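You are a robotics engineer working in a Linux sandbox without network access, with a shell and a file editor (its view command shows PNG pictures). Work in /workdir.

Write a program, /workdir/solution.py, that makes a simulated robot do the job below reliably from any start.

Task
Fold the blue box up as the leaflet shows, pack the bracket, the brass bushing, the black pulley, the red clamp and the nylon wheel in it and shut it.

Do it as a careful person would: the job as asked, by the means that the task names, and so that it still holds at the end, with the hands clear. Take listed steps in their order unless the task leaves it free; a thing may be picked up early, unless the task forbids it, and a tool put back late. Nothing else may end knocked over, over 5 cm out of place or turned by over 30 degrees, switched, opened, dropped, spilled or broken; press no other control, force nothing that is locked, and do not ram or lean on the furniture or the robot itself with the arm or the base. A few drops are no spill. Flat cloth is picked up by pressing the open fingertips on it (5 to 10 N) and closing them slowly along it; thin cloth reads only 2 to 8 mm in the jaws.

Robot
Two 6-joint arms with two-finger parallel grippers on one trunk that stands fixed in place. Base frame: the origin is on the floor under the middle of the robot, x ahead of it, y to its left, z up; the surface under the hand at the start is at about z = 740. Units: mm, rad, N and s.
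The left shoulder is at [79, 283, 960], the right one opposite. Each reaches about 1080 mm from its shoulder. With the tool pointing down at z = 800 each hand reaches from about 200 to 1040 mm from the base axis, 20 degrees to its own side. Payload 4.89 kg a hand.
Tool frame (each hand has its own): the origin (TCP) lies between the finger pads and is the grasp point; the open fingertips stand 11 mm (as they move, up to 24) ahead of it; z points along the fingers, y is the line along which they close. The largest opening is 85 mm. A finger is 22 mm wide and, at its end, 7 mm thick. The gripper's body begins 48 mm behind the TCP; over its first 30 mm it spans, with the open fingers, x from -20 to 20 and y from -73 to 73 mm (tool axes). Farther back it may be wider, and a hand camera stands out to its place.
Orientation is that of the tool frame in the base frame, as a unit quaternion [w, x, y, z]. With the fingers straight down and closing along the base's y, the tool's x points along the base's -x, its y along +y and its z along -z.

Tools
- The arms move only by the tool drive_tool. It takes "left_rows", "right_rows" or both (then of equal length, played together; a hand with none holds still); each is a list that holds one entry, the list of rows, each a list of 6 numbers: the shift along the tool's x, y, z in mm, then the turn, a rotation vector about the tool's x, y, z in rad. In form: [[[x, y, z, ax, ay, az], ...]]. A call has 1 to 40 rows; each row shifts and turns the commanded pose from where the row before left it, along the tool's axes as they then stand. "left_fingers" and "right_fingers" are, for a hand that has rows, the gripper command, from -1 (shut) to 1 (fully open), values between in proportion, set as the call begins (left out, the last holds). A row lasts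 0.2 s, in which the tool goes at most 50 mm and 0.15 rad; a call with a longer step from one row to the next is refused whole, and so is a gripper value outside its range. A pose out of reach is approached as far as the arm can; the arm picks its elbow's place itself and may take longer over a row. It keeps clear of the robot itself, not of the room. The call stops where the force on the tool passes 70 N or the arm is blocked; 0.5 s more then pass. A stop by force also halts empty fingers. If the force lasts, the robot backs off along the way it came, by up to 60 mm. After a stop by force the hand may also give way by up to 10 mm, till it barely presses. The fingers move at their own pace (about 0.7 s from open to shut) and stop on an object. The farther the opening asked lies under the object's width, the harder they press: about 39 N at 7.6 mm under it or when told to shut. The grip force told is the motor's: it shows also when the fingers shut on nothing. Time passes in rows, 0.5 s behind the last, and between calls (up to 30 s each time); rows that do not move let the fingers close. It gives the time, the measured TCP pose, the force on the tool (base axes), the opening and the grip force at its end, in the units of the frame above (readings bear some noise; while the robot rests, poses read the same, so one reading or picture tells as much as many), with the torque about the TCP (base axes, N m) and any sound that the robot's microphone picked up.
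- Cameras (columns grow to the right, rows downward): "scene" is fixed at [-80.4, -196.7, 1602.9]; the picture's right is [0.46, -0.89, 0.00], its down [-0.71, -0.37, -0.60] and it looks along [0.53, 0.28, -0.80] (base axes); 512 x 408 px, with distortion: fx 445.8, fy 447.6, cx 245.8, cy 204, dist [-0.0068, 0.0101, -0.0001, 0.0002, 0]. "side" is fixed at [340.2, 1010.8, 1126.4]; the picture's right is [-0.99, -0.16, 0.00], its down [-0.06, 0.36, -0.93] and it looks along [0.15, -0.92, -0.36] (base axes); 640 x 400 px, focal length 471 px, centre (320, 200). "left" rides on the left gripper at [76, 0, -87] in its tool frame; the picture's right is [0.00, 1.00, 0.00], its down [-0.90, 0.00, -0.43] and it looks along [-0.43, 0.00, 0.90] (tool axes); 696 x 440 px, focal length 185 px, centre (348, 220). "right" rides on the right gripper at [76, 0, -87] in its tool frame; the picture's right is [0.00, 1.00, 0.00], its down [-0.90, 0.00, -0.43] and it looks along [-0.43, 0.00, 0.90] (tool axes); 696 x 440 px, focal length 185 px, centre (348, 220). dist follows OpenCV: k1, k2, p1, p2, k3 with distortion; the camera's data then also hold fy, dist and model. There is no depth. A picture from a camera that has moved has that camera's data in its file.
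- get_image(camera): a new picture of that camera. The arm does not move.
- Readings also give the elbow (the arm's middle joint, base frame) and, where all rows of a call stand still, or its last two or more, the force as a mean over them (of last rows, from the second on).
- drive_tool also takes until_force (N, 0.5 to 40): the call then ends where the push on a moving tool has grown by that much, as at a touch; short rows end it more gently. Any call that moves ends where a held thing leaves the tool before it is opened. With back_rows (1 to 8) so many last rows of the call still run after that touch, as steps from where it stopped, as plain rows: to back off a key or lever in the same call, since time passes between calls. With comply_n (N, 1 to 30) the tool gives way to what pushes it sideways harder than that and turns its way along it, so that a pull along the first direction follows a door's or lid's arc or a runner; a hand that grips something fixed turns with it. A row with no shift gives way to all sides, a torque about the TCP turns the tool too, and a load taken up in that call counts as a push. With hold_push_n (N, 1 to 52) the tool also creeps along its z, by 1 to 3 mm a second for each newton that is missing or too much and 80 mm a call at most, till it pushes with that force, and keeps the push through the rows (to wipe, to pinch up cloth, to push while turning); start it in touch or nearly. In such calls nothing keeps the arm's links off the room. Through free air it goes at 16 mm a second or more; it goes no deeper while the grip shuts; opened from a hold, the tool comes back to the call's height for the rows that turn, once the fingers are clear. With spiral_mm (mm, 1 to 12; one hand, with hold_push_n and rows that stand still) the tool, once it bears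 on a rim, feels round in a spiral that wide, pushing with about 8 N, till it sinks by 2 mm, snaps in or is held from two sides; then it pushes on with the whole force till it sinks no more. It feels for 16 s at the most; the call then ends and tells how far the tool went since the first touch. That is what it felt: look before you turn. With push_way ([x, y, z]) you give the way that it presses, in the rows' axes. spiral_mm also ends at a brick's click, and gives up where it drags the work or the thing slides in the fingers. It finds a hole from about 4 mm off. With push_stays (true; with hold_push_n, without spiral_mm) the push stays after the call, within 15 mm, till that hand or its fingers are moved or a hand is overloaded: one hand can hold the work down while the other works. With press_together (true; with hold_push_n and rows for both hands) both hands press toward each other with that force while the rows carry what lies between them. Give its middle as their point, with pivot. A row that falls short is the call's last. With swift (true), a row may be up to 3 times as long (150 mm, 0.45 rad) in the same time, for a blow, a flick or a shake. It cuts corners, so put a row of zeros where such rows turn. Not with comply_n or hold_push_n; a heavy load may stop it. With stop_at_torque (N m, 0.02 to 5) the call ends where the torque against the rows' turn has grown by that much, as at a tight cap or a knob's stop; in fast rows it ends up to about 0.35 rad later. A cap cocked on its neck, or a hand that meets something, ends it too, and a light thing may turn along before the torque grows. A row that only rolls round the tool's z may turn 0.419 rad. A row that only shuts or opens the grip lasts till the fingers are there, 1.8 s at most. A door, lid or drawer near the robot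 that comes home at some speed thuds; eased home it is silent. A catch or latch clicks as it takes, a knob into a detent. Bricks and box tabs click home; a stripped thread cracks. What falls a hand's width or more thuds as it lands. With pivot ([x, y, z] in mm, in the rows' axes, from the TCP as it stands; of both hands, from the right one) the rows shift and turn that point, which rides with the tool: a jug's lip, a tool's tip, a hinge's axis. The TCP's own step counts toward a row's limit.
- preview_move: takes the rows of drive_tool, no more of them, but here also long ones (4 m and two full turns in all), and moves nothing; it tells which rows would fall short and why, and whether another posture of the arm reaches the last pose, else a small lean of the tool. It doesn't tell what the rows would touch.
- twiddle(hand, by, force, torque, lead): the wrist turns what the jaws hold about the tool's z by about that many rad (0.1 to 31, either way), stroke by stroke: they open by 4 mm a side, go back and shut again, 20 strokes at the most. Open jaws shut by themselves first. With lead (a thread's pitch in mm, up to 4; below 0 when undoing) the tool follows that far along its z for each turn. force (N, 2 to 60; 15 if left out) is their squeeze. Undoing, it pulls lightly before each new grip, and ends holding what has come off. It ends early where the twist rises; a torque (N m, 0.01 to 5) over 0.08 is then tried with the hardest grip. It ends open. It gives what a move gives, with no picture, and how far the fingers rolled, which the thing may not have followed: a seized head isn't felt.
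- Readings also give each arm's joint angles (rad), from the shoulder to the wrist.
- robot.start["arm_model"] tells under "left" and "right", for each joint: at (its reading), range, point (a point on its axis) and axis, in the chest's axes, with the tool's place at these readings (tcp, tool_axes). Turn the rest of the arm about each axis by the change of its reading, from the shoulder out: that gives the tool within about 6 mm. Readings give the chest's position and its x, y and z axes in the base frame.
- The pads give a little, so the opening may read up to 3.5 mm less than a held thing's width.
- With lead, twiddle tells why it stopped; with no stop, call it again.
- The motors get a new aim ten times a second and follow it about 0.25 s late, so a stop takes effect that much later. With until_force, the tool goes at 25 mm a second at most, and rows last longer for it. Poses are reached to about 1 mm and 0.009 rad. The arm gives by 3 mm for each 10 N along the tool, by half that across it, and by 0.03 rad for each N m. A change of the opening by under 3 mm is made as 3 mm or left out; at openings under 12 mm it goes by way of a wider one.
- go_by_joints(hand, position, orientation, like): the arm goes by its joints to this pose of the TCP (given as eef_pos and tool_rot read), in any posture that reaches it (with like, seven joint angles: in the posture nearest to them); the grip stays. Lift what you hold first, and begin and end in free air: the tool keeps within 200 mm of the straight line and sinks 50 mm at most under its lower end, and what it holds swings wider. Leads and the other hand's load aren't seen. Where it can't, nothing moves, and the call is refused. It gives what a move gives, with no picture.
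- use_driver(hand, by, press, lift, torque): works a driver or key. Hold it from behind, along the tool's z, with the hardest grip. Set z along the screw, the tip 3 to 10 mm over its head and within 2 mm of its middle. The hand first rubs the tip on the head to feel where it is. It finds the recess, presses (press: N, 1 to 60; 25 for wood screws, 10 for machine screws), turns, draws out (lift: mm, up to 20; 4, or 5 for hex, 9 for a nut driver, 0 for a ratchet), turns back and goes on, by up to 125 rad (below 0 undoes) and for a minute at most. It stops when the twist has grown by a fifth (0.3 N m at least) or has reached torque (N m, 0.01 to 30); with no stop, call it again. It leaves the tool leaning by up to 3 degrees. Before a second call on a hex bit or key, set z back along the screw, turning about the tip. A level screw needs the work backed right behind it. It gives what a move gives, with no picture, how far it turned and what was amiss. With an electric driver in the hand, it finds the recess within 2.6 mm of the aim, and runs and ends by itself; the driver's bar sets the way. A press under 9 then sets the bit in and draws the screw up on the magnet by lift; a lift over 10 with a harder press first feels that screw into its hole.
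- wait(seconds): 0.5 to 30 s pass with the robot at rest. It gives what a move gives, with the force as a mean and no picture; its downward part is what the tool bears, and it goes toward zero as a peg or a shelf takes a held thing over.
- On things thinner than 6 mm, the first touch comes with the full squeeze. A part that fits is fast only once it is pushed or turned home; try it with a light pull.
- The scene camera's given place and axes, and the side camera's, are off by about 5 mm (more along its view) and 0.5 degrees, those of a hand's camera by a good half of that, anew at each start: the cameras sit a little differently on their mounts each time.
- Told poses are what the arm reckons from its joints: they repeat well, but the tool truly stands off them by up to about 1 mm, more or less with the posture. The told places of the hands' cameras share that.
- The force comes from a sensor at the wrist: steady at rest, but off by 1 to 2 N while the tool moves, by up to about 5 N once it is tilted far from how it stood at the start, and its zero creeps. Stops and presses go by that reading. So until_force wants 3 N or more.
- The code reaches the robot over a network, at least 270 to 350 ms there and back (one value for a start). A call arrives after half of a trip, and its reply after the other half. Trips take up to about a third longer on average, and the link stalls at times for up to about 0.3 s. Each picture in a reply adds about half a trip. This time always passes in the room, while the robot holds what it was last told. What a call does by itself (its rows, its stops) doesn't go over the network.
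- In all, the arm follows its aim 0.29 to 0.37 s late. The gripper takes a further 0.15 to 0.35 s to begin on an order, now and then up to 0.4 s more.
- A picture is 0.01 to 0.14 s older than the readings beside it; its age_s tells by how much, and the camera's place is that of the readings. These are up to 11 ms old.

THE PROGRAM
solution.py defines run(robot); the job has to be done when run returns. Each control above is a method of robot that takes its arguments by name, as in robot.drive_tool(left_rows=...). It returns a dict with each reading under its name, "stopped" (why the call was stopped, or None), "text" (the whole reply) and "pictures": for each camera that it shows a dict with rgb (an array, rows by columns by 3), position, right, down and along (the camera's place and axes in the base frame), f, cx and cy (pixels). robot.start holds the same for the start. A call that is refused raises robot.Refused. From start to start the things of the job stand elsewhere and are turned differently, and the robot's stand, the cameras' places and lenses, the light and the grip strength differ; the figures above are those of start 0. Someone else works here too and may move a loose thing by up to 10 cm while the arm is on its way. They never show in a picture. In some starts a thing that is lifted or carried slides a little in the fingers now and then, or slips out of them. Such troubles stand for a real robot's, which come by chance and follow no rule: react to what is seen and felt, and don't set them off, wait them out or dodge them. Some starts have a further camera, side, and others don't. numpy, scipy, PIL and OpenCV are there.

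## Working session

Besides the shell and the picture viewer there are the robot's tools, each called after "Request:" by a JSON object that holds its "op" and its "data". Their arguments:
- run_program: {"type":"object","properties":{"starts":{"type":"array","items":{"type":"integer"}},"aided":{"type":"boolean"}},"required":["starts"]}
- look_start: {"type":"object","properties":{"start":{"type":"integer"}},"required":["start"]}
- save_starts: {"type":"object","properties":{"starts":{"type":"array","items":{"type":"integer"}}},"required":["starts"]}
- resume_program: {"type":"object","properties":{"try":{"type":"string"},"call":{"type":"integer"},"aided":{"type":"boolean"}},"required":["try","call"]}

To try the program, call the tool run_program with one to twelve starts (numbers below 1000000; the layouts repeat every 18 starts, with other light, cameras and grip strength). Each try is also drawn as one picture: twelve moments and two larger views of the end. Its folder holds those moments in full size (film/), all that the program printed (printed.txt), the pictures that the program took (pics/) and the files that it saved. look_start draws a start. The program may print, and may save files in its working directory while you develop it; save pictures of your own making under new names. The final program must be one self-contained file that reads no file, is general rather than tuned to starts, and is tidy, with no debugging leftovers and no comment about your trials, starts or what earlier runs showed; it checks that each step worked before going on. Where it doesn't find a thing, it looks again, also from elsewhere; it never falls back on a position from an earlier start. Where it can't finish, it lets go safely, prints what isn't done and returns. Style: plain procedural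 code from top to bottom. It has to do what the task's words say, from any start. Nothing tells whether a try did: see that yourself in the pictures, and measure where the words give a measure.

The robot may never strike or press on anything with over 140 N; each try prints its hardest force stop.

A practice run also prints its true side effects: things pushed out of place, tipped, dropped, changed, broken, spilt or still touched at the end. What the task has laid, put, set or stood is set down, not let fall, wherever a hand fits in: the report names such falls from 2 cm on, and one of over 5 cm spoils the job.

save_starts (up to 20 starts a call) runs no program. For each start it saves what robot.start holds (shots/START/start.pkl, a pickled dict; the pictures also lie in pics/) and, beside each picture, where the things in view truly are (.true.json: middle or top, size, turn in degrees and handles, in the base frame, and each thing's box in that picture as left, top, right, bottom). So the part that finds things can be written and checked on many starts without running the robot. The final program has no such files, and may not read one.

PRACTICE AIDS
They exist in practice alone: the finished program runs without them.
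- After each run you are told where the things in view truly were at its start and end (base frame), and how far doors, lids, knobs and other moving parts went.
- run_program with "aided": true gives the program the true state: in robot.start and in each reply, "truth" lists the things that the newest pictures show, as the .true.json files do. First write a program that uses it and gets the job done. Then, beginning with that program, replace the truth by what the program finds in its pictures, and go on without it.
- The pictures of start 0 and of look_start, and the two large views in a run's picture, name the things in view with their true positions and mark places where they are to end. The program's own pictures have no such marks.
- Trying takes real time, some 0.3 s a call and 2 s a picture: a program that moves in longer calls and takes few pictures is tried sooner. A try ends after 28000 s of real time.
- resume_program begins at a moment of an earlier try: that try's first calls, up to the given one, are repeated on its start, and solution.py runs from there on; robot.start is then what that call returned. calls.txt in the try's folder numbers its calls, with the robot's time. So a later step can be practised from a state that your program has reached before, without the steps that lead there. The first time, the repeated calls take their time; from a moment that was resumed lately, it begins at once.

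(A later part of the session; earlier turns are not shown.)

```bash
cd /workdir && cat src/a_head.py src/b_model.py src/e_room.py
```

```text
"""Fold the blue box, pack the five parts in it and shut the lid."""
from types import SimpleNamespace

import cv2
import numpy as np
from scipy.ndimage import distance_transform_edt
from scipy.spatial.transform import Rotation

job = SimpleNamespace()


class Trouble(Exception):
    """A step did not go as it should."""


# ---------------------------------------------------------------- geometry
# Box frame: origin under the middle of the base, y towards the lid, z up. Lengths in mm, angles in degrees.
CARD = 2.8
TABLE_HEIGHT = 740.0  # roughly; it is then measured
UP = np.array([0.0, 0.0, 1.0])
FRONT_EDGE, BACK_EDGE = np.array([0, -88.0, 0]), np.array([0, 86.5, 0])


def turn(axis, degrees):
    return cv2.Rodrigues(np.radians(degrees) * np.array(axis, float))[0]


def rx(degrees):
    return turn((1, 0, 0), degrees)


def ry(degrees):
    return turn((0, 1, 0), degrees)


def rz(degrees):
    return turn((0, 0, 1), degrees)


def cos(degrees):
    return np.cos(np.radians(degrees))


def sin(degrees):
    return np.sin(np.radians(degrees))


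def wrap(degrees, period=360):
    return (degrees + period / 2) % period - period / 2


def blank_panels():
    """Each panel of the flat blank: parent, a point of its crease, the way it extends, its outline."""
    middle = {
        'base': (None, 0, 1, [(91.5, -86.5), (91.5, 86.5)]),
        'front wall': ('base', -86.5, -1, [(91.5, -135.5), (91.5, -86.5)]),
        'wall top': ('front wall', -135.5, -1, [(88.5, -142.5), (88.5, -135.5)]),
        'inner wall': ('wall top', -142.5, -1, [(33, -189.8), (34, -192.7), (66, -192.7), (67, -189.8), (86, -189.8),
                                               (88.5, -142.5)]),
        'back wall': ('base', 86.5, 1, [(91.5, 86.5), (91.5, 136)]),
        'lid': ('back wall', 136, 1, [(88, 136), (88, 299)]),
        'flap': ('lid', 299, 1, [(82.8, 299), (71, 341.5)]),
    }
    paired = {
        'side': ('base', (91.5, 0), (1, 0), [(91.5, -83.5), (140.8, -83.5), (140.8, 83.5), (91.5, 83.5)]),
        'front ear': ('side', (0, -83.5), (0, -1), [(95, -143.3), (128.6, -143.3), (139, -123), (139, -83.5),
                                                    (95, -83.5)]),
        'back ear': ('side', (0, 83.5), (0, 1), [(95, 83.5), (139, 83.5), (139, 121), (128.6, 140.2), (95, 140.2)]),
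        'wing': ('lid', (87.5, 0), (1, 0), [(87.5, 141.5), (100.6, 147.8), (111.2, 157.7), (121, 171.6),
                                            (128.5, 188), (128.5, 277.5), (87.5, 293.5)]),
    }
    panels = {}
    for name, (parent, y, way, half) in middle.items():
        panels[name] = (parent, (0, y), (0, way), np.array(half + [(-x, y) for x, y in half[::-1]], float))
    for side, sign in (('left ', -1), ('right ', 1)):
        for name, (parent, crease, way, outline) in paired.items():
            flip = np.array([sign, 1.0])
            panels[side + name] = (side + parent if parent == 'side' else parent, crease * flip, way * flip,
                                   (outline * flip)[::sign])
    return panels


PANELS = blank_panels()
# A part is taken across its width. The sides of a pale one mirror the table, so only its top shows in a picture.
PARTS = {
    'red clamp': SimpleNamespace(length=42, width=26, height=18, round=False, pale=False, slot=(56, 36)),
    'brass bushing': SimpleNamespace(length=32, width=22, height=20, round=True, pale=False, slot=(-56, 36)),
    'black pulley': SimpleNamespace(length=44, width=44, height=18, round=True, pale=False, slot=(-35, -24)),
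    'bracket': SimpleNamespace(length=52, width=36, height=19, round=False, pale=True, slot=(0, 36)),
    'nylon wheel': SimpleNamespace(length=36, width=36, height=20, round=True, pale=True, slot=(35, -24)),
}


def box_to_base(pose, points):
    """Points of the box frame in the robot's base frame, for a box at pose (x, y, z, yaw)."""
    return np.asarray(points, float) @ rz(pose[3]).T + pose[:3]


def base_to_box(pose, points):
    return (np.asarray(points, float) - pose[:3]) @ rz(pose[3])


def panel_faces(folds, eye):
    """The face of each panel that is turned to the eye, in the box frame, with the given creases folded.

    A negative angle of the back wall stands for the box rocked back: its lid on the table, its tray raised."""
    rock = rx(min(folds.get('back wall', 0), 0))
    placed, faces = {None: (rock, BACK_EDGE - rock @ BACK_EDGE)}, {}
    for name, (parent, crease, way, outline) in PANELS.items():
        axes, origin = placed[parent]
        hinge = np.array([*crease, CARD / 2])
        bend = turn((way[1], -way[0], 0), abs(folds.get(name, 0)))
        axes, origin = placed[name] = axes @ bend, origin + axes @ (hinge - bend @ hinge)
        inside = (eye - origin) @ axes[:, 2] > CARD / 2
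        face = np.c_[outline, np.full(len(outline), CARD * inside)] @ axes.T + origin
        faces[name] = face if inside else face[::-1]
    return faces


def part_solids(name, place, grown):
    """The corners of the convex pieces that show of a part at (x, y, yaw) on the table, widened by so much."""
    part = PARTS[name]
    length, width = part.length + grown, part.width + grown
    ring = np.array([(cos(angle), sin(angle)) for angle in range(0, 360, 20)]) / 2
    block = np.array([(1, 1), (-1, 1), (-1, -1), (1, -1)]) * [length, width] / 2
    pieces = [(ring * width if part.round else block, (part.height * part.pale, part.height))]
    if part.round and length > width:
        pieces.append((ring * length, (0, 5)))
    pose = np.array([place[0], place[1], job.pose[2], place[2]])
    return [box_to_base(pose, [(x, y, z) for x, y in outline for z in heights]) for outline, heights in pieces]


def climb(score, values, steps, rounds):
    """Pattern search for the highest score; the steps are halved from round to round."""
    values, best = np.array(values, float), score(values)
    moves = np.vstack([np.diag(steps), -np.diag(steps)])[np.tile(steps, 2) != 0]
    for _ in range(rounds):
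        for _ in range(12):
            scores = [score(values + move) for move in moves]
            if max(scores) <= best:
                break
            values, best = values + moves[np.argmax(scores)], max(scores)
        moves = moves / 2
    return values, best


# ---------------------------------------------------------------- looking round
# Where a camera looks straight down from (x, y, z, yaw): a first round, and one for what that didn't show.
VIEWPOINTS = (
    {'left': [(520, 330, 1150, 60), (640, 200, 1150, 0), (560, 100, 1150, -90)],
     'right': [(520, -100, 1150, -60), (620, -100, 1150, 0), (560, 60, 1150, 90)]},
    {'left': [(480, 180, 1130, -40), (720, 160, 1200, 30)],
     'right': [(700, -250, 1150, -30), (680, -150, 1170, 60), (460, -220, 1100, 20)]},
)


def look_round(viewpoints):
    views = []
    for hand, points in viewpoints.items():
        park(OTHER[hand], hand)
        for *position, yaw in points:
            axes = rz(yaw) @ ry(25) @ DOWN
            views.append(look(hand, (position - axes @ CAMERA, axes)))
    park('right')
    return views


def locate_box(views, step=8):
    pose = climb(lambda pose: box_score(views, pose, job.folds), job.pose, [step, step, 0, step / 4], 3)[0]
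    pose, agreeing = fit_box(views, pose)
    if agreeing < 25:
        raise Trouble('the box is not where it was')
    job.pose = pose


def measure(views, creases, step=8):
    """Locate the box anew and measure the named creases, first roughly and then finely."""
    for offsets in (np.arange(-180, 181, 6), np.arange(-9, 10)):
        for name in creases:
            angles = np.clip(job.folds.get(name, 0) + offsets, -60 * (name == 'back wall'), 120)
            job.folds[name] = fold_angle(views, name, np.unique(angles))
        locate_box(views, step)


def survey():
    """Find the box and every part; the first time also the table, and how the cameras sit on their mounts."""
    for viewpoints in VIEWPOINTS:
        views = look_round(viewpoints)
        if job.room is None:
            job.pose, agreeing = fit_box(views, find_blank(views, TABLE_HEIGHT), calibrate=True)
            if agreeing < 200:
                continue
            map_table(views)
        measure(views, ['back wall'] * bool(job.locked), step=24)
        if viewpoints is VIEWPOINTS[0]:
            job.places = {name: job.places[name] for name in job.packed}
        for name in PARTS:
            place = None if name in job.places else find_part(views, name, (job.inside > 6) & (job.room > 8))
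            if place is not None:
                job.places[name] = place
        if len(job.places) == len(PARTS):
            return
    raise Trouble('not found: ' + ', '.join(name for name in PARTS if name not in job.places))


def inspect(hand, y, *creases):
    """Look at the box from above, locate it anew and measure the named creases."""
    rise(hand, 130)
    park(OTHER[hand])
    measure([look(hand, at((56, y, 215 + 40 * sin(max(job.folds.get('back wall', 0), 0))), DOWN, TCP))], creases)


def calibrate():
    """Look at the flat blank from several heights and sides, to learn exactly how each camera sits on its mount."""
    views = []
    for hand, y in (('left', 130), ('right', -20)):
        park(OTHER[hand])
        side = OUTWARD[hand]
        views += [look(hand, at((x, y, z), axes, TCP)) for x, z, axes in (
            (56, 215, DOWN), (30, 90, rz(-80 * side) @ DOWN), (20, 150, rz(60 * side) @ ry(25) @ DOWN),
            (30, 90, DOWN))]
    job.pose = fit_box(views, job.pose, calibrate=True)[0]


# ---------------------------------------------------------------- taking and setting down parts
def clearance(points, name):
    """How far points on the table lie from the other parts."""
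    radii = {other: part.length / (2 if part.round else 1.75) for other, part in PARTS.items() if other != name}
    return np.min([np.linalg.norm(points - job.places[other][:2], axis=-1) - radii[other] for other in radii], axis=0)


def headroom(points):
    """How near the nearest of some points comes to a bulky thing or to a wall of the box."""
    walls = np.abs(np.abs((points - job.pose[:2]) @ rz(job.pose[3])[:2, :2]).max(1) - 88) - 4
    return min(read_map(job.room, points).min(), walls.min() if job.locked else np.inf)


def best_grip(hand, name, place, leans=(0,), turnable=False):
    """The yaw and lean in reach that keep the hand clearest when it takes a part at this place, or None."""
    part, grips = PARTS[name], []
    half = (part.length if part.round else part.width) / 2 + 16
    for yaw in np.arange(-180, 180, 10) if part.round or turnable else (place[2], place[2] + 180):
        fingers, links, lens = (place[:2] + np.array(points) @ rz(yaw)[:2, :2].T for points in (
            [(x, y) for x in (-11, 0, 11) for y in (-half, half)], [(0, y) for y in (-73, -55, 55, 73)],
            [(-100, 0), (45, 0)]))
        merit = (4 * min(clearance(fingers, name).min(), headroom(fingers), 8) + min(headroom(links), 25)
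                 + min(read_map(job.room, lens).min(), 25) - abs(wrap(yaw - job.pose[3])) / 20)
        for lean in leans:
            radius, middle = wrist_place(hand, over(place, 0, rz(yaw) @ ry(lean) @ DOWN))
            if NEAREST < radius < FARTHEST and abs(wrap(yaw - middle)) < 160 and links[:, 0].min() > BODY_FRONT:
                grips.append((merit - 3 * abs(lean), yaw, lean))
    return max(grips)[1:] if grips else None


def holding(name, place, height, grip):
    """The tool pose that holds a part with its foot so high over a place."""
    yaw, lean = grip
    return over(place, height + 5 + 11 * abs(sin(lean)), rz(yaw) @ ry(lean) @ DOWN, (0, 0, tip_ahead(PARTS[name].width)))


def way_round(hand, start, end):
    """A point to go by, so that the way from one place to another keeps clear of bulky things and in reach."""
    points = np.vstack([(start[:2] + end[:2]) / 2, GRID[::8, ::8].reshape(-1, 2)])
    share = np.linspace(0, 1, 12)[:, None, None]
    ways = np.concatenate([place[:2] + (points - place[:2]) * share for place in (start, end)])
    radius = np.linalg.norm(ways - job.base[hand], axis=2)
    tight = np.maximum(np.maximum(100 - read_map(job.room, ways), NEAREST + 10 - radius), 0).mean(0)
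    length = np.linalg.norm(points - start[:2], axis=1) + np.linalg.norm(points - end[:2], axis=1)
    return points[np.argmin(length * (1 + tight / 8))]


def take(hand, name, leans=(0,)):
    """Look at a part from close by, grip it and lift it a little. Returns the grip's yaw and lean."""
    part = PARTS[name]
    park(OTHER[hand])
    rise(hand, 160)
    shift = np.inf
    for _ in range(4):
        place = job.places[name]
        grip = best_grip(hand, name, place, leans)
        if grip is None:
            raise Trouble(f'the {name} is out of reach')
        if shift < 8:
            break
        rise(hand, 100)
        detour = way_round(hand, job.aim[hand][0], place)
        view = look(hand, holding(name, detour, 130, (grip[0], 0)), holding(name, place, 130, grip),
                    holding(name, place, 55, grip))
        for other in [name] + [other for other in PARTS if other not in job.packed and other != name]:
            near = np.linalg.norm(GRID - job.places[other][:2], axis=2) < (130 if other == name else 30)
            seen = find_part([view], other, near & (job.inside > 0) & (job.room > 8))
            if seen is not None:
                job.places[other] = seen
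            elif other == name:
                raise Trouble(f'the {name} is not where it was')
        shift = np.linalg.norm(job.places[name][:2] - place[:2])
    travel(hand, holding(name, place, 55, grip), holding(name, place, 25, grip),
           opening=(part.length if part.round else part.width) + 18, rest=2)
    descend(hand, holding(name, place, 0, grip))
    move(hand, opening=0, rest=4)
    job.held = hand, name
    travel(hand, holding(name, place, 28, grip), step=15)
    check_grip()
    return grip


def check_grip():
    hand, name = job.held
    if job.reply[hand + '_grip_width'] < 12:
        job.held = None
        raise Trouble(f'the {name} is not in the fingers')


def set_down():
    """Lower the held part until it stands, let go and rise."""
    hand, name = job.held
    position, axes = job.aim[hand]
    if job.reply[hand + '_grip_width'] >= 12:
        move(hand, (position - UP * (height_of(hand, SHUT_TIP) + 2), axes), step=4, until_force=4)
    job.held = None
    move(hand, opening=job.reply[hand + '_grip_width'] + 12, rest=4)
    rise(hand, 100)


def put_aside(name, spots):
    """Carry a part to the nearest of the spots on the map that has room for it."""
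    leans = (0, 12, -12, 24, -24)
    hand = 'right' if best_grip('right', name, job.places[name], leans) else 'left'
    grip = take(hand, name, leans)
    start = job.places[name]
    crowded = np.maximum(50 - clearance(GRID, name), 0) + np.maximum(100 - job.room, 0) + np.maximum(50 - job.inside, 0)
    cost = np.linalg.norm(GRID - start[:2], axis=2) + 12 * crowded
    reach = FARTHEST - 20 + WRIST_BEHIND * abs(sin(grip[1]))
    cost[~spots | (np.linalg.norm(GRID - job.base[hand], axis=2) > reach)] = np.inf
    spot = GRID[np.unravel_index(cost.argmin(), cost.shape)]
    turned = best_grip(hand, name, spot, grip[1:], turnable=True)
    if turned is None or np.isinf(cost.min()):
        raise Trouble(f'no place to put the {name}')
    travel(hand, holding(name, way_round(hand, start, spot), 28, grip), holding(name, spot, 28, turned),
           holding(name, spot, 8, turned), step=30)
    check_grip()
    set_down()
    job.places[name] = np.array([*spot, start[2] + turned[0] - grip[0]])


# ---------------------------------------------------------------- making room
# In the box frame: where fingers must find the table, the rim of what blank and fingers sweep, where the wrists go.
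TOUCHED = [(x * side, y) for side in (-1, 1) for x, y in ((152, -48), (152, 48), (140, 200), (140, 266),
                                                          (48, -204), (48, 353))]
SWEPT = np.array([(x * side, y) for side in (-1, 1) for x, y in (
    (52, -222), (90, -195), (142, -145), (160, -100), (170, -50), (170, 0), (170, 50), (160, 120), (158, 195),
    (160, 270), (130, 310), (75, 345), (52, 372))[::side]], float)
WRISTS = {'left': [(-157, 0), (157, 0), (-145, 233), (145, 233), (0, 359), (86, 390), (86, -100), (0, 200)],
          'right': [(0, -209), (125, -120), (-125, -120), (45, 125), (56, 40), (0, -300)]}


def choose_place():
    """The pose for the blank that leaves the widest margins to table edge, obstacles and the arms' limits."""
    middles = np.stack(np.meshgrid(np.arange(340, 760, 4), np.arange(-160, 300, 8)), -1).reshape(-1, 1, 2)
    parts = np.array([place[:2] for place in job.places.values()])
    choices = []
    for yaw in range(-48, 49, 3):
        axes = rz(yaw)[:2, :2]
        margins = [read_map(job.inside, middles + TOUCHED @ axes.T), read_map(job.room, middles + SWEPT @ axes.T) - 4]
        for hand, points in WRISTS.items():
            radius = np.linalg.norm(middles + points @ axes.T - job.base[hand], axis=2)
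            margins += [radius - NEAREST, FARTHEST - 25 - radius]
        x, y = np.moveaxis((parts - middles) @ axes, 2, 0)
        cost = (np.maximum(22 - np.hstack(margins).min(1), 0) ** 2 + 20 * ((np.abs(x) < 200) & (y > -255)).sum(1)
                + 0.1 * np.linalg.norm(middles[:, 0] - job.pose[:2], axis=1) + abs(yaw) / 2 + abs(yaw - job.pose[3]) / 2)
        choices.append((cost.min(), *middles[cost.argmin(), 0], job.pose[2], yaw))
    return np.array(min(choices)[1:])


def slide_path():
    """Poses of the box from where it is to its place, first away from any obstacle that it would graze."""
    rim = np.vstack([face for face in panel_faces({}, 500 * UP).values()])
    rim = np.vstack([rim, (rim + np.roll(rim, 1, 0)) / 2])
    goal = np.array([*job.goal[:2], job.pose[2], job.pose[3] + wrap(job.goal[3] - job.pose[3])])
    count = int(max(np.linalg.norm((goal - job.pose)[:2]) / 9, abs(goal[3] - job.pose[3]) / 1.5)) + 2
    paths = []
    for away in range(0, 81, 16):
        first = np.array([*box_to_base(job.pose, (-away, 0, 0)), job.pose[3]])
        path = np.vstack([np.linspace(job.pose, first, away // 8 + 1)[:-1], np.linspace(first, goal, count)])
        room = min(read_map(job.room, box_to_base(pose, rim)).min() for pose in path[away // 8 + 1:])
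        paths.append((min(room, 16) - away / 100, away, path))
    return max(paths, key=lambda choice: choice[0])[2]


def slide_box():
    """Press on both ends of the blank with the shut fingers and slide it towards its place.

    The fingers creep over the card as they go, so they have to shift and turn farther than the card does."""
    park('left', 'right')
    front = -40 if job.folds.get('front wall') else -115
    for hand, y, axes, tip in (('left', 260, ry(15) @ DOWN, (-11, 0, 24)), ('right', front, DOWN, SHUT_TIP)):
        x = max((0, 40, -40),
                key=lambda x: min(read_map(job.inside, box_to_base(job.pose, (x, y, 0))), 50) - abs(x) / 9)
        travel(hand, at((x, y, 150), axes, tip), at((x, y, 33), axes, tip), opening=0)
        descend(hand, at((x, y, 12), axes, tip))
        press(hand, 10)
    job.pose[2] += height_of('right', SHUT_TIP) - CARD
    job.felt = True
    middle, paths = (0, (260 + front) / 2, 0), {hand: [] for hand in OTHER}
    pivot = box_to_base(job.pose, middle)
    for pose in slide_path():
        shift, angle = (box_to_base(pose, middle) - pivot) / 0.73, (pose[3] - job.pose[3]) / 0.66
        for hand, (position, axes) in job.aim.items():
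            paths[hand].append((pivot + shift + rz(angle) @ (position - pivot), rz(angle) @ axes))
        if np.linalg.norm(shift) + 4 * abs(angle) > 220:
            break
    play(paths)
    job.pose = pose
    rise('left', 40)
    rise('right', 40)
    park('right')
    locate_box([look('left', at((56, 100, 260), DOWN, TCP))], step=24)


def off_place():
    return np.linalg.norm((job.pose - job.goal)[:2]) + 4 * abs(wrap(job.pose[3] - job.goal[3]))


def make_room():
    """Put aside the parts that are in the way or out of the packing hand's reach, and slide the box to its place."""
    if job.goal is None:
        job.goal = choose_place()
    flat = not job.folds.get('back wall')
    rim = np.c_[SWEPT, np.zeros(len(SWEPT))]
    zone = distance_to(draw(job.room.shape, [cells(box_to_base(pose, rim)) for pose in slide_path()]) > 0)
    behind = (GRID - job.goal[:2]) @ rz(job.goal[3])[:2, 1]
    reach = np.linalg.norm(GRID - job.base['right'], axis=2)
    spots = (zone > 50) & (behind < -15) & (job.inside > 25) & (job.room > 50)
    spots &= (reach > NEAREST + 40) & (reach < FARTHEST - 40) & (GRID[..., 0] > BODY_FRONT + 80)
    for name in sorted(set(PARTS) - job.packed, key=lambda name: (not PARTS[name].round, name)):
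        place = job.places[name]
        in_way = read_map(zone, place) < PARTS[name].length / 2 + 8 or read_map(behind, place) > 0
        if flat and in_way or best_grip('right', name, place) is None:
            put_aside(name, spots)
    if flat and (off_place() > 25 or not job.felt):
        for _ in range(6):
            slide_box()
            if off_place() < 10:
                return
        if off_place() > 25:
            raise Trouble('the box does not slide to its place')
```

```bash
cd /workdir && cat src/c_see.py src/d_move.py
```

```text
# ---------------------------------------------------------------- pictures
def make_view(hand, picture):
    """A hand camera's picture, with a mask for each colour. Colours are taken relative to the table's wood."""
    rgb = picture['rgb'].astype(np.float32)
    red, green, blue = cv2.split(np.log(cv2.GaussianBlur(rgb, (0, 0), 0.8) + 8))
    warmth = np.maximum(red - blue, 0) * ((red - green < 0.4) & (red > 4))
    warm = warmth >= 0.6 * np.percentile(warmth, 97)
    redness, coolness, light = (level - np.median(level[warm]) for level in (red - green, blue - green, green))
    grey = (redness < -0.075) & (redness > -0.33) & (coolness > 0.04)
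    brass = (coolness < -0.15) & (redness < 0.3)
    glare = (redness < -0.075) & (light > 0.1) & (cv2.dilate(brass.astype(np.uint8), np.ones((7, 7), np.uint8)) > 0)
    masks = {
        'wood': (np.abs(redness) < 0.075) & (np.abs(coolness) < 0.12) & (light > -1),
        'blue': (coolness - redness > 0.85) & (coolness > 0.4),
        'bracket': grey & (coolness > 0.18) & (light > -0.25),
        'brass bushing': brass | glare,
        'black pulley': grey & (coolness > 0.15) & (light < 0) | (light < -1) & (np.abs(redness + 0.1) < 0.15),
        'red clamp': (redness > 0.22) & (coolness > -0.15),
        'nylon wheel': grey & (light > 0.1),
    }
    centre = np.array([picture['cx'], picture['cy']]) - 0.5
    gripper = np.array([(0, 0.6), (0.3, 0.6), (0.3, 0.1), (0.58, 0.1), (0.8, 0.4), (1.15, 0.45), (2.4, 1.8), (0, 1.8)])
    hidden = draw(red.shape, [centre + picture['f'] * gripper * [sign, 1] for sign in (-1, 1)])
    return SimpleNamespace(
        hand=hand, position=np.array(picture['position']), focal=picture['f'], centre=centre,
        axes=np.array([picture['right'], picture['down'], picture['along']]).T,
        masks=masks, open=hidden == 0, blueness=rgb[..., 2] - 0.55 * rgb[..., 0],
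        box_gain=(1.25 * masks['blue'] - 0.75 * masks['wood'] - 0.25).astype(np.float32))


def camera(view, trim=None):
    """Place, axes and focal length of a view's camera, corrected for how it sits on its mount."""
    trim = job.trim[view.hand] if trim is None else trim
    return view.position + view.axes @ trim[:3], view.axes @ turn(trim[3:6], 1), view.focal * (1 + trim[6] / 100)


def project(view, points, trim=None):
    position, axes, focal = camera(view, trim)
    local = (points - position) @ axes
    return view.centre + focal * local[..., :2] / np.maximum(local[..., 2:], 1)


def sample(image, pixels):
    pixels = np.clip(pixels, -9, 9999).astype(np.float32)
    return cv2.remap(image.astype(np.float32), pixels[..., 0], pixels[..., 1], cv2.INTER_LINEAR)


def draw(shape, outlines):
    mask = np.zeros(shape, np.uint8)
    for outline in outlines:
        cv2.fillPoly(mask, [np.round(np.clip(outline, -5000, 5000) * 16).astype(np.int32)], 1, shift=4)
    return mask


def gain_within(gain, outlines):
    """The sum of an image over the outlines. Drawing adds half a pixel all round, which is taken off again."""
    mask = draw(gain.shape, outlines)
    return float((gain * (mask + cv2.erode(mask, np.ones((3, 3), np.uint8)))).sum()) / 2


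# ---------------------------------------------------------------- finding the box
def box_outlines(view, pose, folds):
    faces = panel_faces(folds, base_to_box(pose, camera(view)[0]))
    return faces, [project(view, box_to_base(pose, face)) for face in faces.values()]


def box_score(views, pose, folds):
    return sum(gain_within(view.box_gain, box_outlines(view, pose, folds)[1]) for view in views)


def box_edges(view, pose, reach):
    """Points on the box's rim, each with its outward way in the picture and the pixel where blue really ends."""
    faces, outlines = box_outlines(view, pose, job.folds)
    loose, points, ahead = set(), [], []
    for name, face in faces.items():
        if job.folds.get(name, 0) > 0 and name not in job.locked or PANELS[name][0] in loose:
            loose.add(name)
        else:
            for start, end in zip(face, np.roll(face, -1, 0)):
                length = np.linalg.norm(end - start)
                for along in np.arange(4, length - 3, 6):
                    points.append(start + (end - start) * along / length)
                    ahead.append(start + (end - start) * (along + 1) / length)
    points = np.array(points)
    pixels = project(view, box_to_base(pose, points))
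    tangent = project(view, box_to_base(pose, ahead)) - pixels
    normal = tangent[:, ::-1] * [-1, 1] / (np.linalg.norm(tangent, axis=1, keepdims=True) + 1e-9)
    steps = np.arange(-reach - 5, reach + 5.1, 0.5)
    lines = pixels[:, None] + normal[:, None] * steps[:, None]
    covered, wood, blue, level = (sample(image, lines) for image in (
        draw(view.open.shape, outlines), view.masks['wood'], view.masks['blue'], view.blueness))
    rim = (covered[:, (steps >= 2) & (steps <= 6)].max(1) < 0.5) & (covered[:, steps == -3][:, 0] > 0.5)
    inner, outer = level[:, 4:-16], level[:, 16:-4]
    excess = [level[:, 10 + k:level.shape[1] - 10 + k] - (inner + outer) / 2 for k in (0, 1)]
    crossing = (excess[0] > 0) & (excess[1] <= 0) & (inner > outer + 12)
    crossing &= (blue[:, 4:-16] > 0.5) & (wood[:, 20:] > 0.5)
    offset = np.where(crossing, steps[10:-10] + 0.5 * excess[0] / np.maximum(excess[0] - excess[1], 1e-6), 99)
    offset = offset[np.arange(len(offset)), np.abs(offset).argmin(1)]
    found = rim & (offset < 99)
    return points[found], normal[found], (pixels + normal * offset[:, None])[found]


def fit_box(views, pose, calibrate=False):
    """Refine the box's pose on its rim, and on request the cameras' mounts and the table's height with it.

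    Returns the pose and how many rim points agree with it."""
    hands = sorted({view.hand for view in views}) if calibrate else []
    height = 1.5 if calibrate and not job.felt else 1e-3
    spread = np.array([40, 40, height, 10, 0.4] + [3, 3, 4, 0.4, 0.4, 0.4, 1.5] * len(hands))
    prior = np.concatenate([pose, [-0.2], np.zeros(7 * len(hands))])
    values = np.concatenate([prior[:5]] + [job.trim[hand] for hand in hands])

    def misses(values, edges):
        trims = {hand: values[5 + 7 * k:12 + 7 * k] for k, hand in enumerate(hands)}
        return values[4] + np.concatenate([
            ((project(view, box_to_base(values[:4], points), trims.get(view.hand)) - seen) * normal).sum(1)
            for view, (points, normal, seen) in zip(views, edges)])

    for reach in (14, 9, 5, 3, 3):
        edges = [box_edges(view, values[:4], reach) for view in views]
        for _ in range(3):
            miss = misses(values, edges)
            slope = np.stack([(misses(values + step, edges) - miss) / 0.01 for step in 0.01 * np.eye(len(values))], 1)
            weight = 1 / (1 + (miss / (reach / 5)) ** 2)
            values -= np.linalg.solve(slope.T @ (slope * weight[:, None]) + np.diag(spread ** -2),
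                                      slope.T @ (weight * miss) + (values - prior) / spread ** 2)
        job.trim.update({hand: values[5 + 7 * k:12 + 7 * k].copy() for k, hand in enumerate(hands)})
    return values[:4], int((np.abs(misses(values, edges)) < 1).sum())


def fold_angle(views, name, angles):
    """The angle of a crease that fits the pictures best."""
    scores = [box_score(views, job.pose, {**job.folds, name: angle}) for angle in angles]
    return float(angles[int(np.argmax(scores))])


# ---------------------------------------------------------------- the table from above
CELL = 4
GRID = np.stack(np.meshgrid(np.arange(100, 1300, CELL), np.arange(-800, 900, CELL), indexing='ij'), -1).astype(float)


def cells(points):
    """Where points of the base frame lie in a map, as columns and rows."""
    return ((np.asarray(points)[..., :2] - GRID[0, 0]) / CELL)[..., ::-1]


def read_map(image, points):
    where = cells(points)
    column, row = np.clip(np.round(where.reshape(-1, 2)).astype(int), 0, np.array(image.shape[::-1]) - 1).T
    return image[row, column].reshape(where.shape[:-1])


def distance_to(mask):
    return distance_transform_edt(~mask) * CELL if mask.any() else np.full(mask.shape, 999.0)


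def colour_map(views, colour, height):
    """For each cell at that height, the share of the views that show this colour there."""
    points = np.dstack([GRID, np.full(GRID.shape[:2], height)])
    hits, seen = 0, 0.2
    for view in views:
        pixels = project(view, points)
        steep = np.linalg.norm(GRID - view.position[:2], axis=2) < 2.2 * (view.position[2] - height)
        hits += sample(view.masks[colour] & view.open, pixels) * steep
        seen += sample(view.open, pixels) * steep
    return hits / seen


def find_blank(views, height):
    """The flat blank's pose: the largest blue patch on the table, tried either way round."""
    _, labels, stats, _ = cv2.connectedComponentsWithStats((colour_map(views, 'blue', height) > 0.6).astype(np.uint8))
    if len(stats) < 2:
        raise Trouble('no blue blank in view')
    patch = GRID[labels == 1 + stats[1:, cv2.CC_STAT_AREA].argmax()]
    way = np.linalg.eigh(np.cov(patch.T))[1][:, 1]
    guesses = [[*(patch.mean(0) - 67 * end), height, np.degrees(np.arctan2(-end[0], end[1]))] for end in (way, -way)]
    fits = [climb(lambda pose: box_score(views, pose, {}), guess, [8, 8, 0, 2], 2) for guess in guesses]
    return max(fits, key=lambda fit: fit[1])[0]


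def map_table(views):
    """Map how far each cell lies inside the table's edge, and how far from bulky things such as the leaflet."""
    wood = colour_map(views, 'wood', job.pose[2]) > 0.45
    wood = distance_to(distance_to(~wood) > 8) <= 8
    faces = panel_faces(job.folds, 500 * UP).values()
    box = distance_to(draw(wood.shape, [cells(box_to_base(job.pose, face)) for face in faces]) > 0) <= 6
    labels = cv2.connectedComponents((wood | box).astype(np.uint8), connectivity=4)[1]
    corners = np.argwhere(wood & (labels == read_map(labels, job.pose)))[:, ::-1].astype(np.int32)
    if len(corners) < 1000:
        raise Trouble('no table in view')
    table = draw(wood.shape, [cv2.convexHull(corners)[:, 0]]) > 0
    job.inside = distance_to(~table) - distance_to(table) - CELL / 2 * np.where(table, 1, -1)
    other = table & ~wood & ~box
    job.room = distance_to(other & (distance_to(distance_to(~other) > 36) < 66))


# ---------------------------------------------------------------- finding the parts
def fit_part(views, name, guess):
    """A part's place (x, y, yaw) by its outline, and how much more of its colour shows inside that than round it."""
    def outlines(view, place, grown):
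        solids = part_solids(name, place, grown)
        return [cv2.convexHull(project(view, solid).astype(np.float32))[:, 0] for solid in solids]

    patches = []
    for view in views:
        middle = project(view, np.array([*guess[:2], job.pose[2] + 10]))
        if sample(view.open, middle[None, None])[0, 0] > 0.5:
            left, top = np.maximum(middle.astype(int) - 70, 0)
            own, wood, blue, seen = (mask[top:top + 140, left:left + 140] for mask in (
                view.masks[name], view.masks['wood'], view.masks['blue'], view.open))
            gain = np.where(own, 1, np.where(wood | blue, -1, 0.2)) * seen
            patches.append((view, np.array([left, top]), gain, own & seen, seen))

    def total(place, layer, grown=0):
        return sum(gain_within(patch[layer], [outline - patch[1] for outline in outlines(patch[0], place, grown)])
                   for patch in patches)

    yaws = [0] if PARTS[name].round else [0, 60, 120]
    fits = [climb(lambda place: total(place, 2), [*guess[:2], yaw], [4, 4, 16 * (len(yaws) > 1)], 4) for yaw in yaws]
    place = max(fits, key=lambda fit: fit[1])[0]
    (own, area), (wider_own, wider_area) = ([total(place, layer, grown) for layer in (3, 4)] for grown in (0, 14))
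    return place, own / max(area, 1) - (wider_own - own) / max(wider_area - area, 1)


def find_part(views, name, region):
    """The place of a part within a region of the map, or None."""
    share = colour_map(views, name, job.pose[2] + 15).astype(np.float32)
    peaks = cv2.GaussianBlur(share, (0, 0), 9 / CELL) - 2 * cv2.GaussianBlur(share, (0, 0), 45 / CELL)
    peaks = peaks * region
    for other, place in job.places.items():
        if other != name:
            peaks[np.linalg.norm(GRID - place[:2], axis=2) < 20] = 0
    best, least = None, 0.5
    for _ in range(3):
        if peaks.max() < 0.12:
            break
        guess = GRID[np.unravel_index(peaks.argmax(), peaks.shape)]
        place, match = fit_part(views, name, guess)
        if match > least:
            best, least = place, match
        peaks[np.linalg.norm(GRID - guess, axis=2) < 30] = 0
    return best


# ---------------------------------------------------------------- moving the arms
# A tool pose is a pair: the TCP's position and the tool's axes, both in the base frame.
DOWN = np.diag([-1.0, 1.0, -1.0])
OTHER = {'left': 'right', 'right': 'left'}
OUTWARD = {'left': 1, 'right': -1}
TCP, CAMERA, SHUT_TIP = (0, 0, 0), (76, 0, -87), (0, 0, 24)
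FULL_OPENING = 85
WRIST_BEHIND = 242
NEAREST, FARTHEST = 300, 905  # of a wrist from its arm's base axis
BODY_FRONT = 175


def tip_ahead(opening):
    """How far the fingertips stand ahead of the TCP."""
    return 24 - 53.8 * (0.996 - np.cos(np.arcsin(opening / 114.3 - 0.087)))


def at(point, axes, tip=SHUT_TIP):
    """The tool pose that puts a point of the tool at a point of the box frame, with axes given in that frame."""
    axes = rz(job.pose[3]) @ axes
    return box_to_base(job.pose, point) - axes @ tip, axes


def over(place, height, axes, tip=SHUT_TIP):
    """The tool pose that puts a point of the tool so high over a place on the table, with axes in the base frame."""
    return np.array([place[0], place[1], job.pose[2] + height]) - axes @ tip, axes


def reading(hand):
    w, x, y, z = job.reply[hand + '_tool_rot']
    return np.array(job.reply[hand + '_eef_pos'], float), Rotation.from_quat([x, y, z, w]).as_matrix()


def wrist_place(hand, pose):
    """The wrist's distance from the arm's base axis, and the tool's yaw at which the last joint is centred."""
    x, y = (pose[0] - WRIST_BEHIND * pose[1][:, 2])[:2] - job.base[hand]
    radius = np.hypot(x, y)
    return radius, np.degrees(np.arctan2(y, x) + OUTWARD[hand] * np.arcsin(min(1, 134 / radius)))


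def lean_and_yaw(hand, pose):
    """A tool's axes as a lean (rotation vector, degrees) and a yaw that keeps within the last joint's range."""
    axis = np.cross(-UP, pose[1][:, 2])
    lean = axis / (np.linalg.norm(axis) + 1e-12) * np.degrees(np.arctan2(np.linalg.norm(axis), -pose[1][2, 2]))
    upright = turn(lean, -1) @ pose[1] @ DOWN
    middle = wrist_place(hand, pose)[1]
    return np.array([*lean, middle + wrap(np.degrees(np.arctan2(upright[1, 0], upright[0, 0])) - middle)])


def glide(hand, start, end, step):
    """Poses from one pose to another, a row apart."""
    first, last = lean_and_yaw(hand, start), lean_and_yaw(hand, end)
    angle = np.linalg.norm((last - first)[:3]) + abs(last[3] - first[3])
    count = int(max(np.linalg.norm(end[0] - start[0]) / step, angle / 8.4) + 0.999) or 1
    return [(position, turn(angles[:3], 1) @ rz(angles[3]) @ DOWN) for position, angles in zip(
        np.linspace(start[0], end[0], count + 1)[1:], np.linspace(first, last, count + 1)[1:])]


def drive(**arguments):
    try:
        job.reply = job.robot.drive_tool(**arguments)
    except job.robot.Refused as refusal:
        raise Trouble(f'a move was refused: {refusal}')
    job.clicks += str(job.reply.get('heard')).count('click')


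def play(paths, **options):
    """Drive the hands through their poses. Returns whether a guarded move ended at a touch."""
    for first in range(0, max(map(len, paths.values())), 40):
        rows = {}
        for hand, path in paths.items():
            poses = [job.aim[hand]] + path[first:first + 40]
            rows[hand + '_rows'] = [[
                [*map(float, axes.T @ (ahead - here)), *map(float, Rotation.from_matrix(axes.T @ turned).as_rotvec())]
                for (here, axes), (ahead, turned) in zip(poses, poses[1:])]]
        drive(**rows, **options)
        job.aim.update({hand: path[first:first + 40][-1] for hand, path in paths.items()})
        if job.reply['stopped'] or any(np.linalg.norm(reading(hand)[0] - job.aim[hand][0]) > 25 for hand in paths):
            job.aim.update({hand: reading(hand) for hand in paths})
            if 'until_force' in options and job.reply['stopped']:
                return True
            raise Trouble(job.reply['stopped'] or 'a pose was out of reach')
    return False


def move(hand, *poses, step=45, opening=None, rest=1, **options):
    path = [job.aim[hand]]
    for pose in poses:
        path += glide(hand, path[-1], pose, step)
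    if opening is not None:
        options[hand + '_fingers'] = 2 * min(opening, FULL_OPENING) / FULL_OPENING - 1
    return play({hand: path[1:] + path[-1:] * rest}, **options)


def travel(hand, *poses, **options):
    """A move that ends in free air, where the readings show whether the commanded pose has drifted."""
    move(hand, *poses, **options)
    (position, axes), (aim, aimed) = reading(hand), job.aim[hand]
    job.aim[hand] = (position if np.linalg.norm(position - aim) > 1.5 else aim,
                     axes if Rotation.from_matrix(axes.T @ aimed).magnitude() > 0.009 else aimed)


def descend(hand, pose):
    """The last stretch down to something, slowly and guarded."""
    if move(hand, pose, step=5, until_force=7):
        raise Trouble('something lies in the way of the fingers')


def press(hand, force, way=-UP, stays=False):
    """Press along a way of the base frame till the force is there. With stays, it lasts until the hand is moved."""
    position, axes = job.aim[hand]
    for _ in range(3):
        drive(**{hand + '_rows': [[[0.0] * 6] * 7]}, hold_push_n=force, push_way=[*map(float, axes.T @ way)],
              **({'push_stays': True} if stays else {}))
        felt = max(0, -way @ job.reply[hand + '_wrist_force'])
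        job.aim[hand] = position + way * ((reading(hand)[0] - position) @ way + 0.3 * felt), axes
        if job.reply['stopped']:
            raise Trouble(job.reply['stopped'])
        if felt > 0.8 * force:
            return


def height_of(hand, tip):
    position, axes = reading(hand)
    return (position + axes @ tip)[2] - job.pose[2]


def rise(hand, height, step=45):
    """Draw back along the fingers until their tips are at least so high over the table."""
    position, axes = job.aim[hand]
    if height_of(hand, SHUT_TIP) < height - 3:
        way = axes[:, 2] / axes[2, 2] if axes[2, 2] < -0.7 else UP
        travel(hand, (position + way * (height - height_of(hand, SHUT_TIP)), axes), step=step)


def park(*hands):
    """Take hands up and out to their own sides."""
    for hand in hands:
        aside = np.array([480, 500 * OUTWARD[hand], 1080.0])
        if np.linalg.norm(job.aim[hand][0] - aside) > 10:
            rise(hand, 160)
            travel(hand, (aside, DOWN))


def look(hand, *poses):
    if poses:
        travel(hand, *poses, opening=FULL_OPENING, rest=2)
    return make_view(hand, job.robot.get_image(camera=hand)['pictures'][hand])
```

```bash
cd /workdir && cat dev/debug.py dev/probe.py tmp/mk.sh tmp/sum.sh tmp/ed.py build.sh; cat tmp/x1.py; ls runs | tail -30
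```

```text
# ---- development logging
import traceback as _tb, pickle as _pk
np.set_printoptions(precision=1, suppress=True, linewidth=220)
_f = open('log.txt', 'w', buffering=1); _T = {}; _n = [0]
def L(*a): print(*a, file=_f)
def _where(): return '>'.join(f.name for f in _tb.extract_stack() if f.name in globals() and f.name not in ('run', 'move', 'play', 'drive', 'travel', '_where', 'wrap') and not f.name.startswith('_'))
class _R:
    def __init__(s, r): s.r = r; s.start = r.start; s.Refused = r.Refused
    def wait(s, **k): _n[0] += 1; return s.r.wait(**k)
    def drive_tool(s, **k):
        _n[0] += 1; r = job.reply = s.r.drive_tool(**k)
        for h in OTHER:
            if h + '_rows' in k:
                p, R = reading(h); w = r[h + '_grip_width']
                L(f"#{_n[0]} {r['t']:.0f}s {_where()} {h[0].upper()}", base_to_box(job.pose, p + R[:, 2] * tip_ahead(w)), 'F', np.array(r[h + '_wrist_force']) @ rz(job.pose[3]), 'w', w, r['stopped'] or '', r.get('heard') or '', 'SHORT' if 'out of reach' in r['text'] else '')
        return r
    def get_image(s, **k):
        _n[0] += 1; g = s.r.get_image(**k); t = g.get('truth') or []
        for x in t['things'] if isinstance(t, dict) else t: _T[x['name']] = x
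        L(f'#{_n[0]} PIC', k['camera'], _where()); return g
def _truth():
    b = _T.get('blue box')
    if not b: return ''
    return f"err {job.pose[[0, 1, 3]] - [*b['centre'][:2], b['yaw']]} true " + ' '.join(f"{''.join(w[0] for w in k[9:].split())}={v['now']:.0f}" for k, v in _T.items() if k.startswith('blue box') and abs(v.get('now', 0)) > 1.5)
def _after(name, text):
    f = globals()[name]
    def _g(*a, **k):
        try: return f(*a, **k)
        finally: L('==', name, *[x for x in a if isinstance(x, str)], text(*a))
    globals()[name] = _g
_pose = lambda *a: f"{job.pose} {_truth()}"
_after('inspect', lambda h, y, *c: f"{[job.folds.get(n) for n in c]} {_pose()}")
_after('lid_angle', lambda: f"{job.folds.get('lid')} {_pose()}")
_after('slide_box', lambda: f"goal {job.goal} {_pose()}")
_after('survey', lambda: f"{_pose()} {job.places}")
_after('calibrate', lambda: f"{_pose()} {job.trim}")
_after('take', lambda h, n, *a: f"{job.places.get(n)}")
STEPS[0] = (STEPS[0][0], calibrate)
def _state(): return {k: v for k, v in job.__dict__.items() if k not in ('robot', 'reply')}
def _snap(k, title, f):
    def _g(*a):
        L('== STEP', k, title, 'after call', _n[0]); _pk.dump((k, _state()), open(f'snap_{_n[0]}.pkl', 'wb')); return f(*a)
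    return _g
STEPS = [(s[0], _snap(k, s[0], s[1]), *s[2:]) for k, s in enumerate(STEPS)]
def _resume(robot, state, first, last=99):
    job.__dict__.update(state); job.robot = _R(robot); job.reply = robot.start
    for title, step, *arguments in STEPS[first:last]:
        try: step(*arguments)
        except Trouble as t: print(title, t); L('== TROUBLE', t); return
_run = run
def run(robot):
    try: _run(_R(robot))
    finally: _pk.dump({k: v for k, v in job.__dict__.items() if k not in ('robot', 'reply')}, open('job.pkl', 'wb'))


def _state_of(path): return _pk.load(open('/workdir/runs/' + path, 'rb'))[1]
def T(tag='', cams=('right',)):
    for c in cams: g = job.robot.get_image(camera=c)
    t = g.get('truth') or []
    t = t['things'] if isinstance(t, dict) else t
    b = [x for x in t if x['name'] == 'blue box']
    L('   TRUTH', tag, base_to_box(job.pose, b[0]['centre'])[:2] if b else '', ' '.join(f"{''.join(w[0] for w in x['name'][9:].split())}={x['now']:.1f}" for x in sorted(t, key=lambda x: x['name']) if x['name'].startswith('blue box') and abs(x.get('now', 0)) > 1.5 and (x.get('now') > 0 or 'ear' not in x['name'])))
def _begin(robot, path):
    job.__dict__.update(_state_of(path)); job.robot = _R(robot); job.reply = robot.start
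#!/bin/sh
cd /workdir; cat src/*.py dev/debug.py dev/probe.py $1 > solution.py
#!/bin/sh
# summary of a run's log
for d in "$@"; do echo "--- $d"; cat $d/printed.txt | cut -c1-200; grep -E "==|SHORT|thud|click|stopped" $d/log.txt | grep -vE "== (take|STEP|calibrate)|as much as was asked" | sed -E 's/\{.*//; s/ (rbe|lbe|rs|ls|rfe|lfe|fw)=(89|90|91)//g; s/== inspect (left|right) /== /' | cut -c1-150; done
def sub(f, a, b):
    f = '/workdir/src/' + f
    s = open(f).read(); assert s.count(a) == 1, (f, a, s.count(a)); open(f, 'w').write(s.replace(a, b))
#!/bin/sh
cd /workdir; cat src/*.py > solution.py; [ "$1" = d ] && cat dev/debug.py >> solution.py; python -c "import ast;ast.parse(open('solution.py').read())"; wc -l solution.py
def run(robot):
    _begin(robot, '072_start203/snap_96.pkl')
    for c in ('left', 'right', 'scene'):
        T('', (c,))
060_start122
061_start122
062_start138
063_start107
063_start122
063_start123
063_start124
063_start127
063_start7
064_start107
065_start107
066_start138
067_start138
068_start7
069_start7
070_start7
071_start7
072_start200
072_start201
072_start202
072_start203
072_start204
072_start205
072_start206
072_start207
072_start208
072_start209
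072_start210
072_start211
073_start203
```

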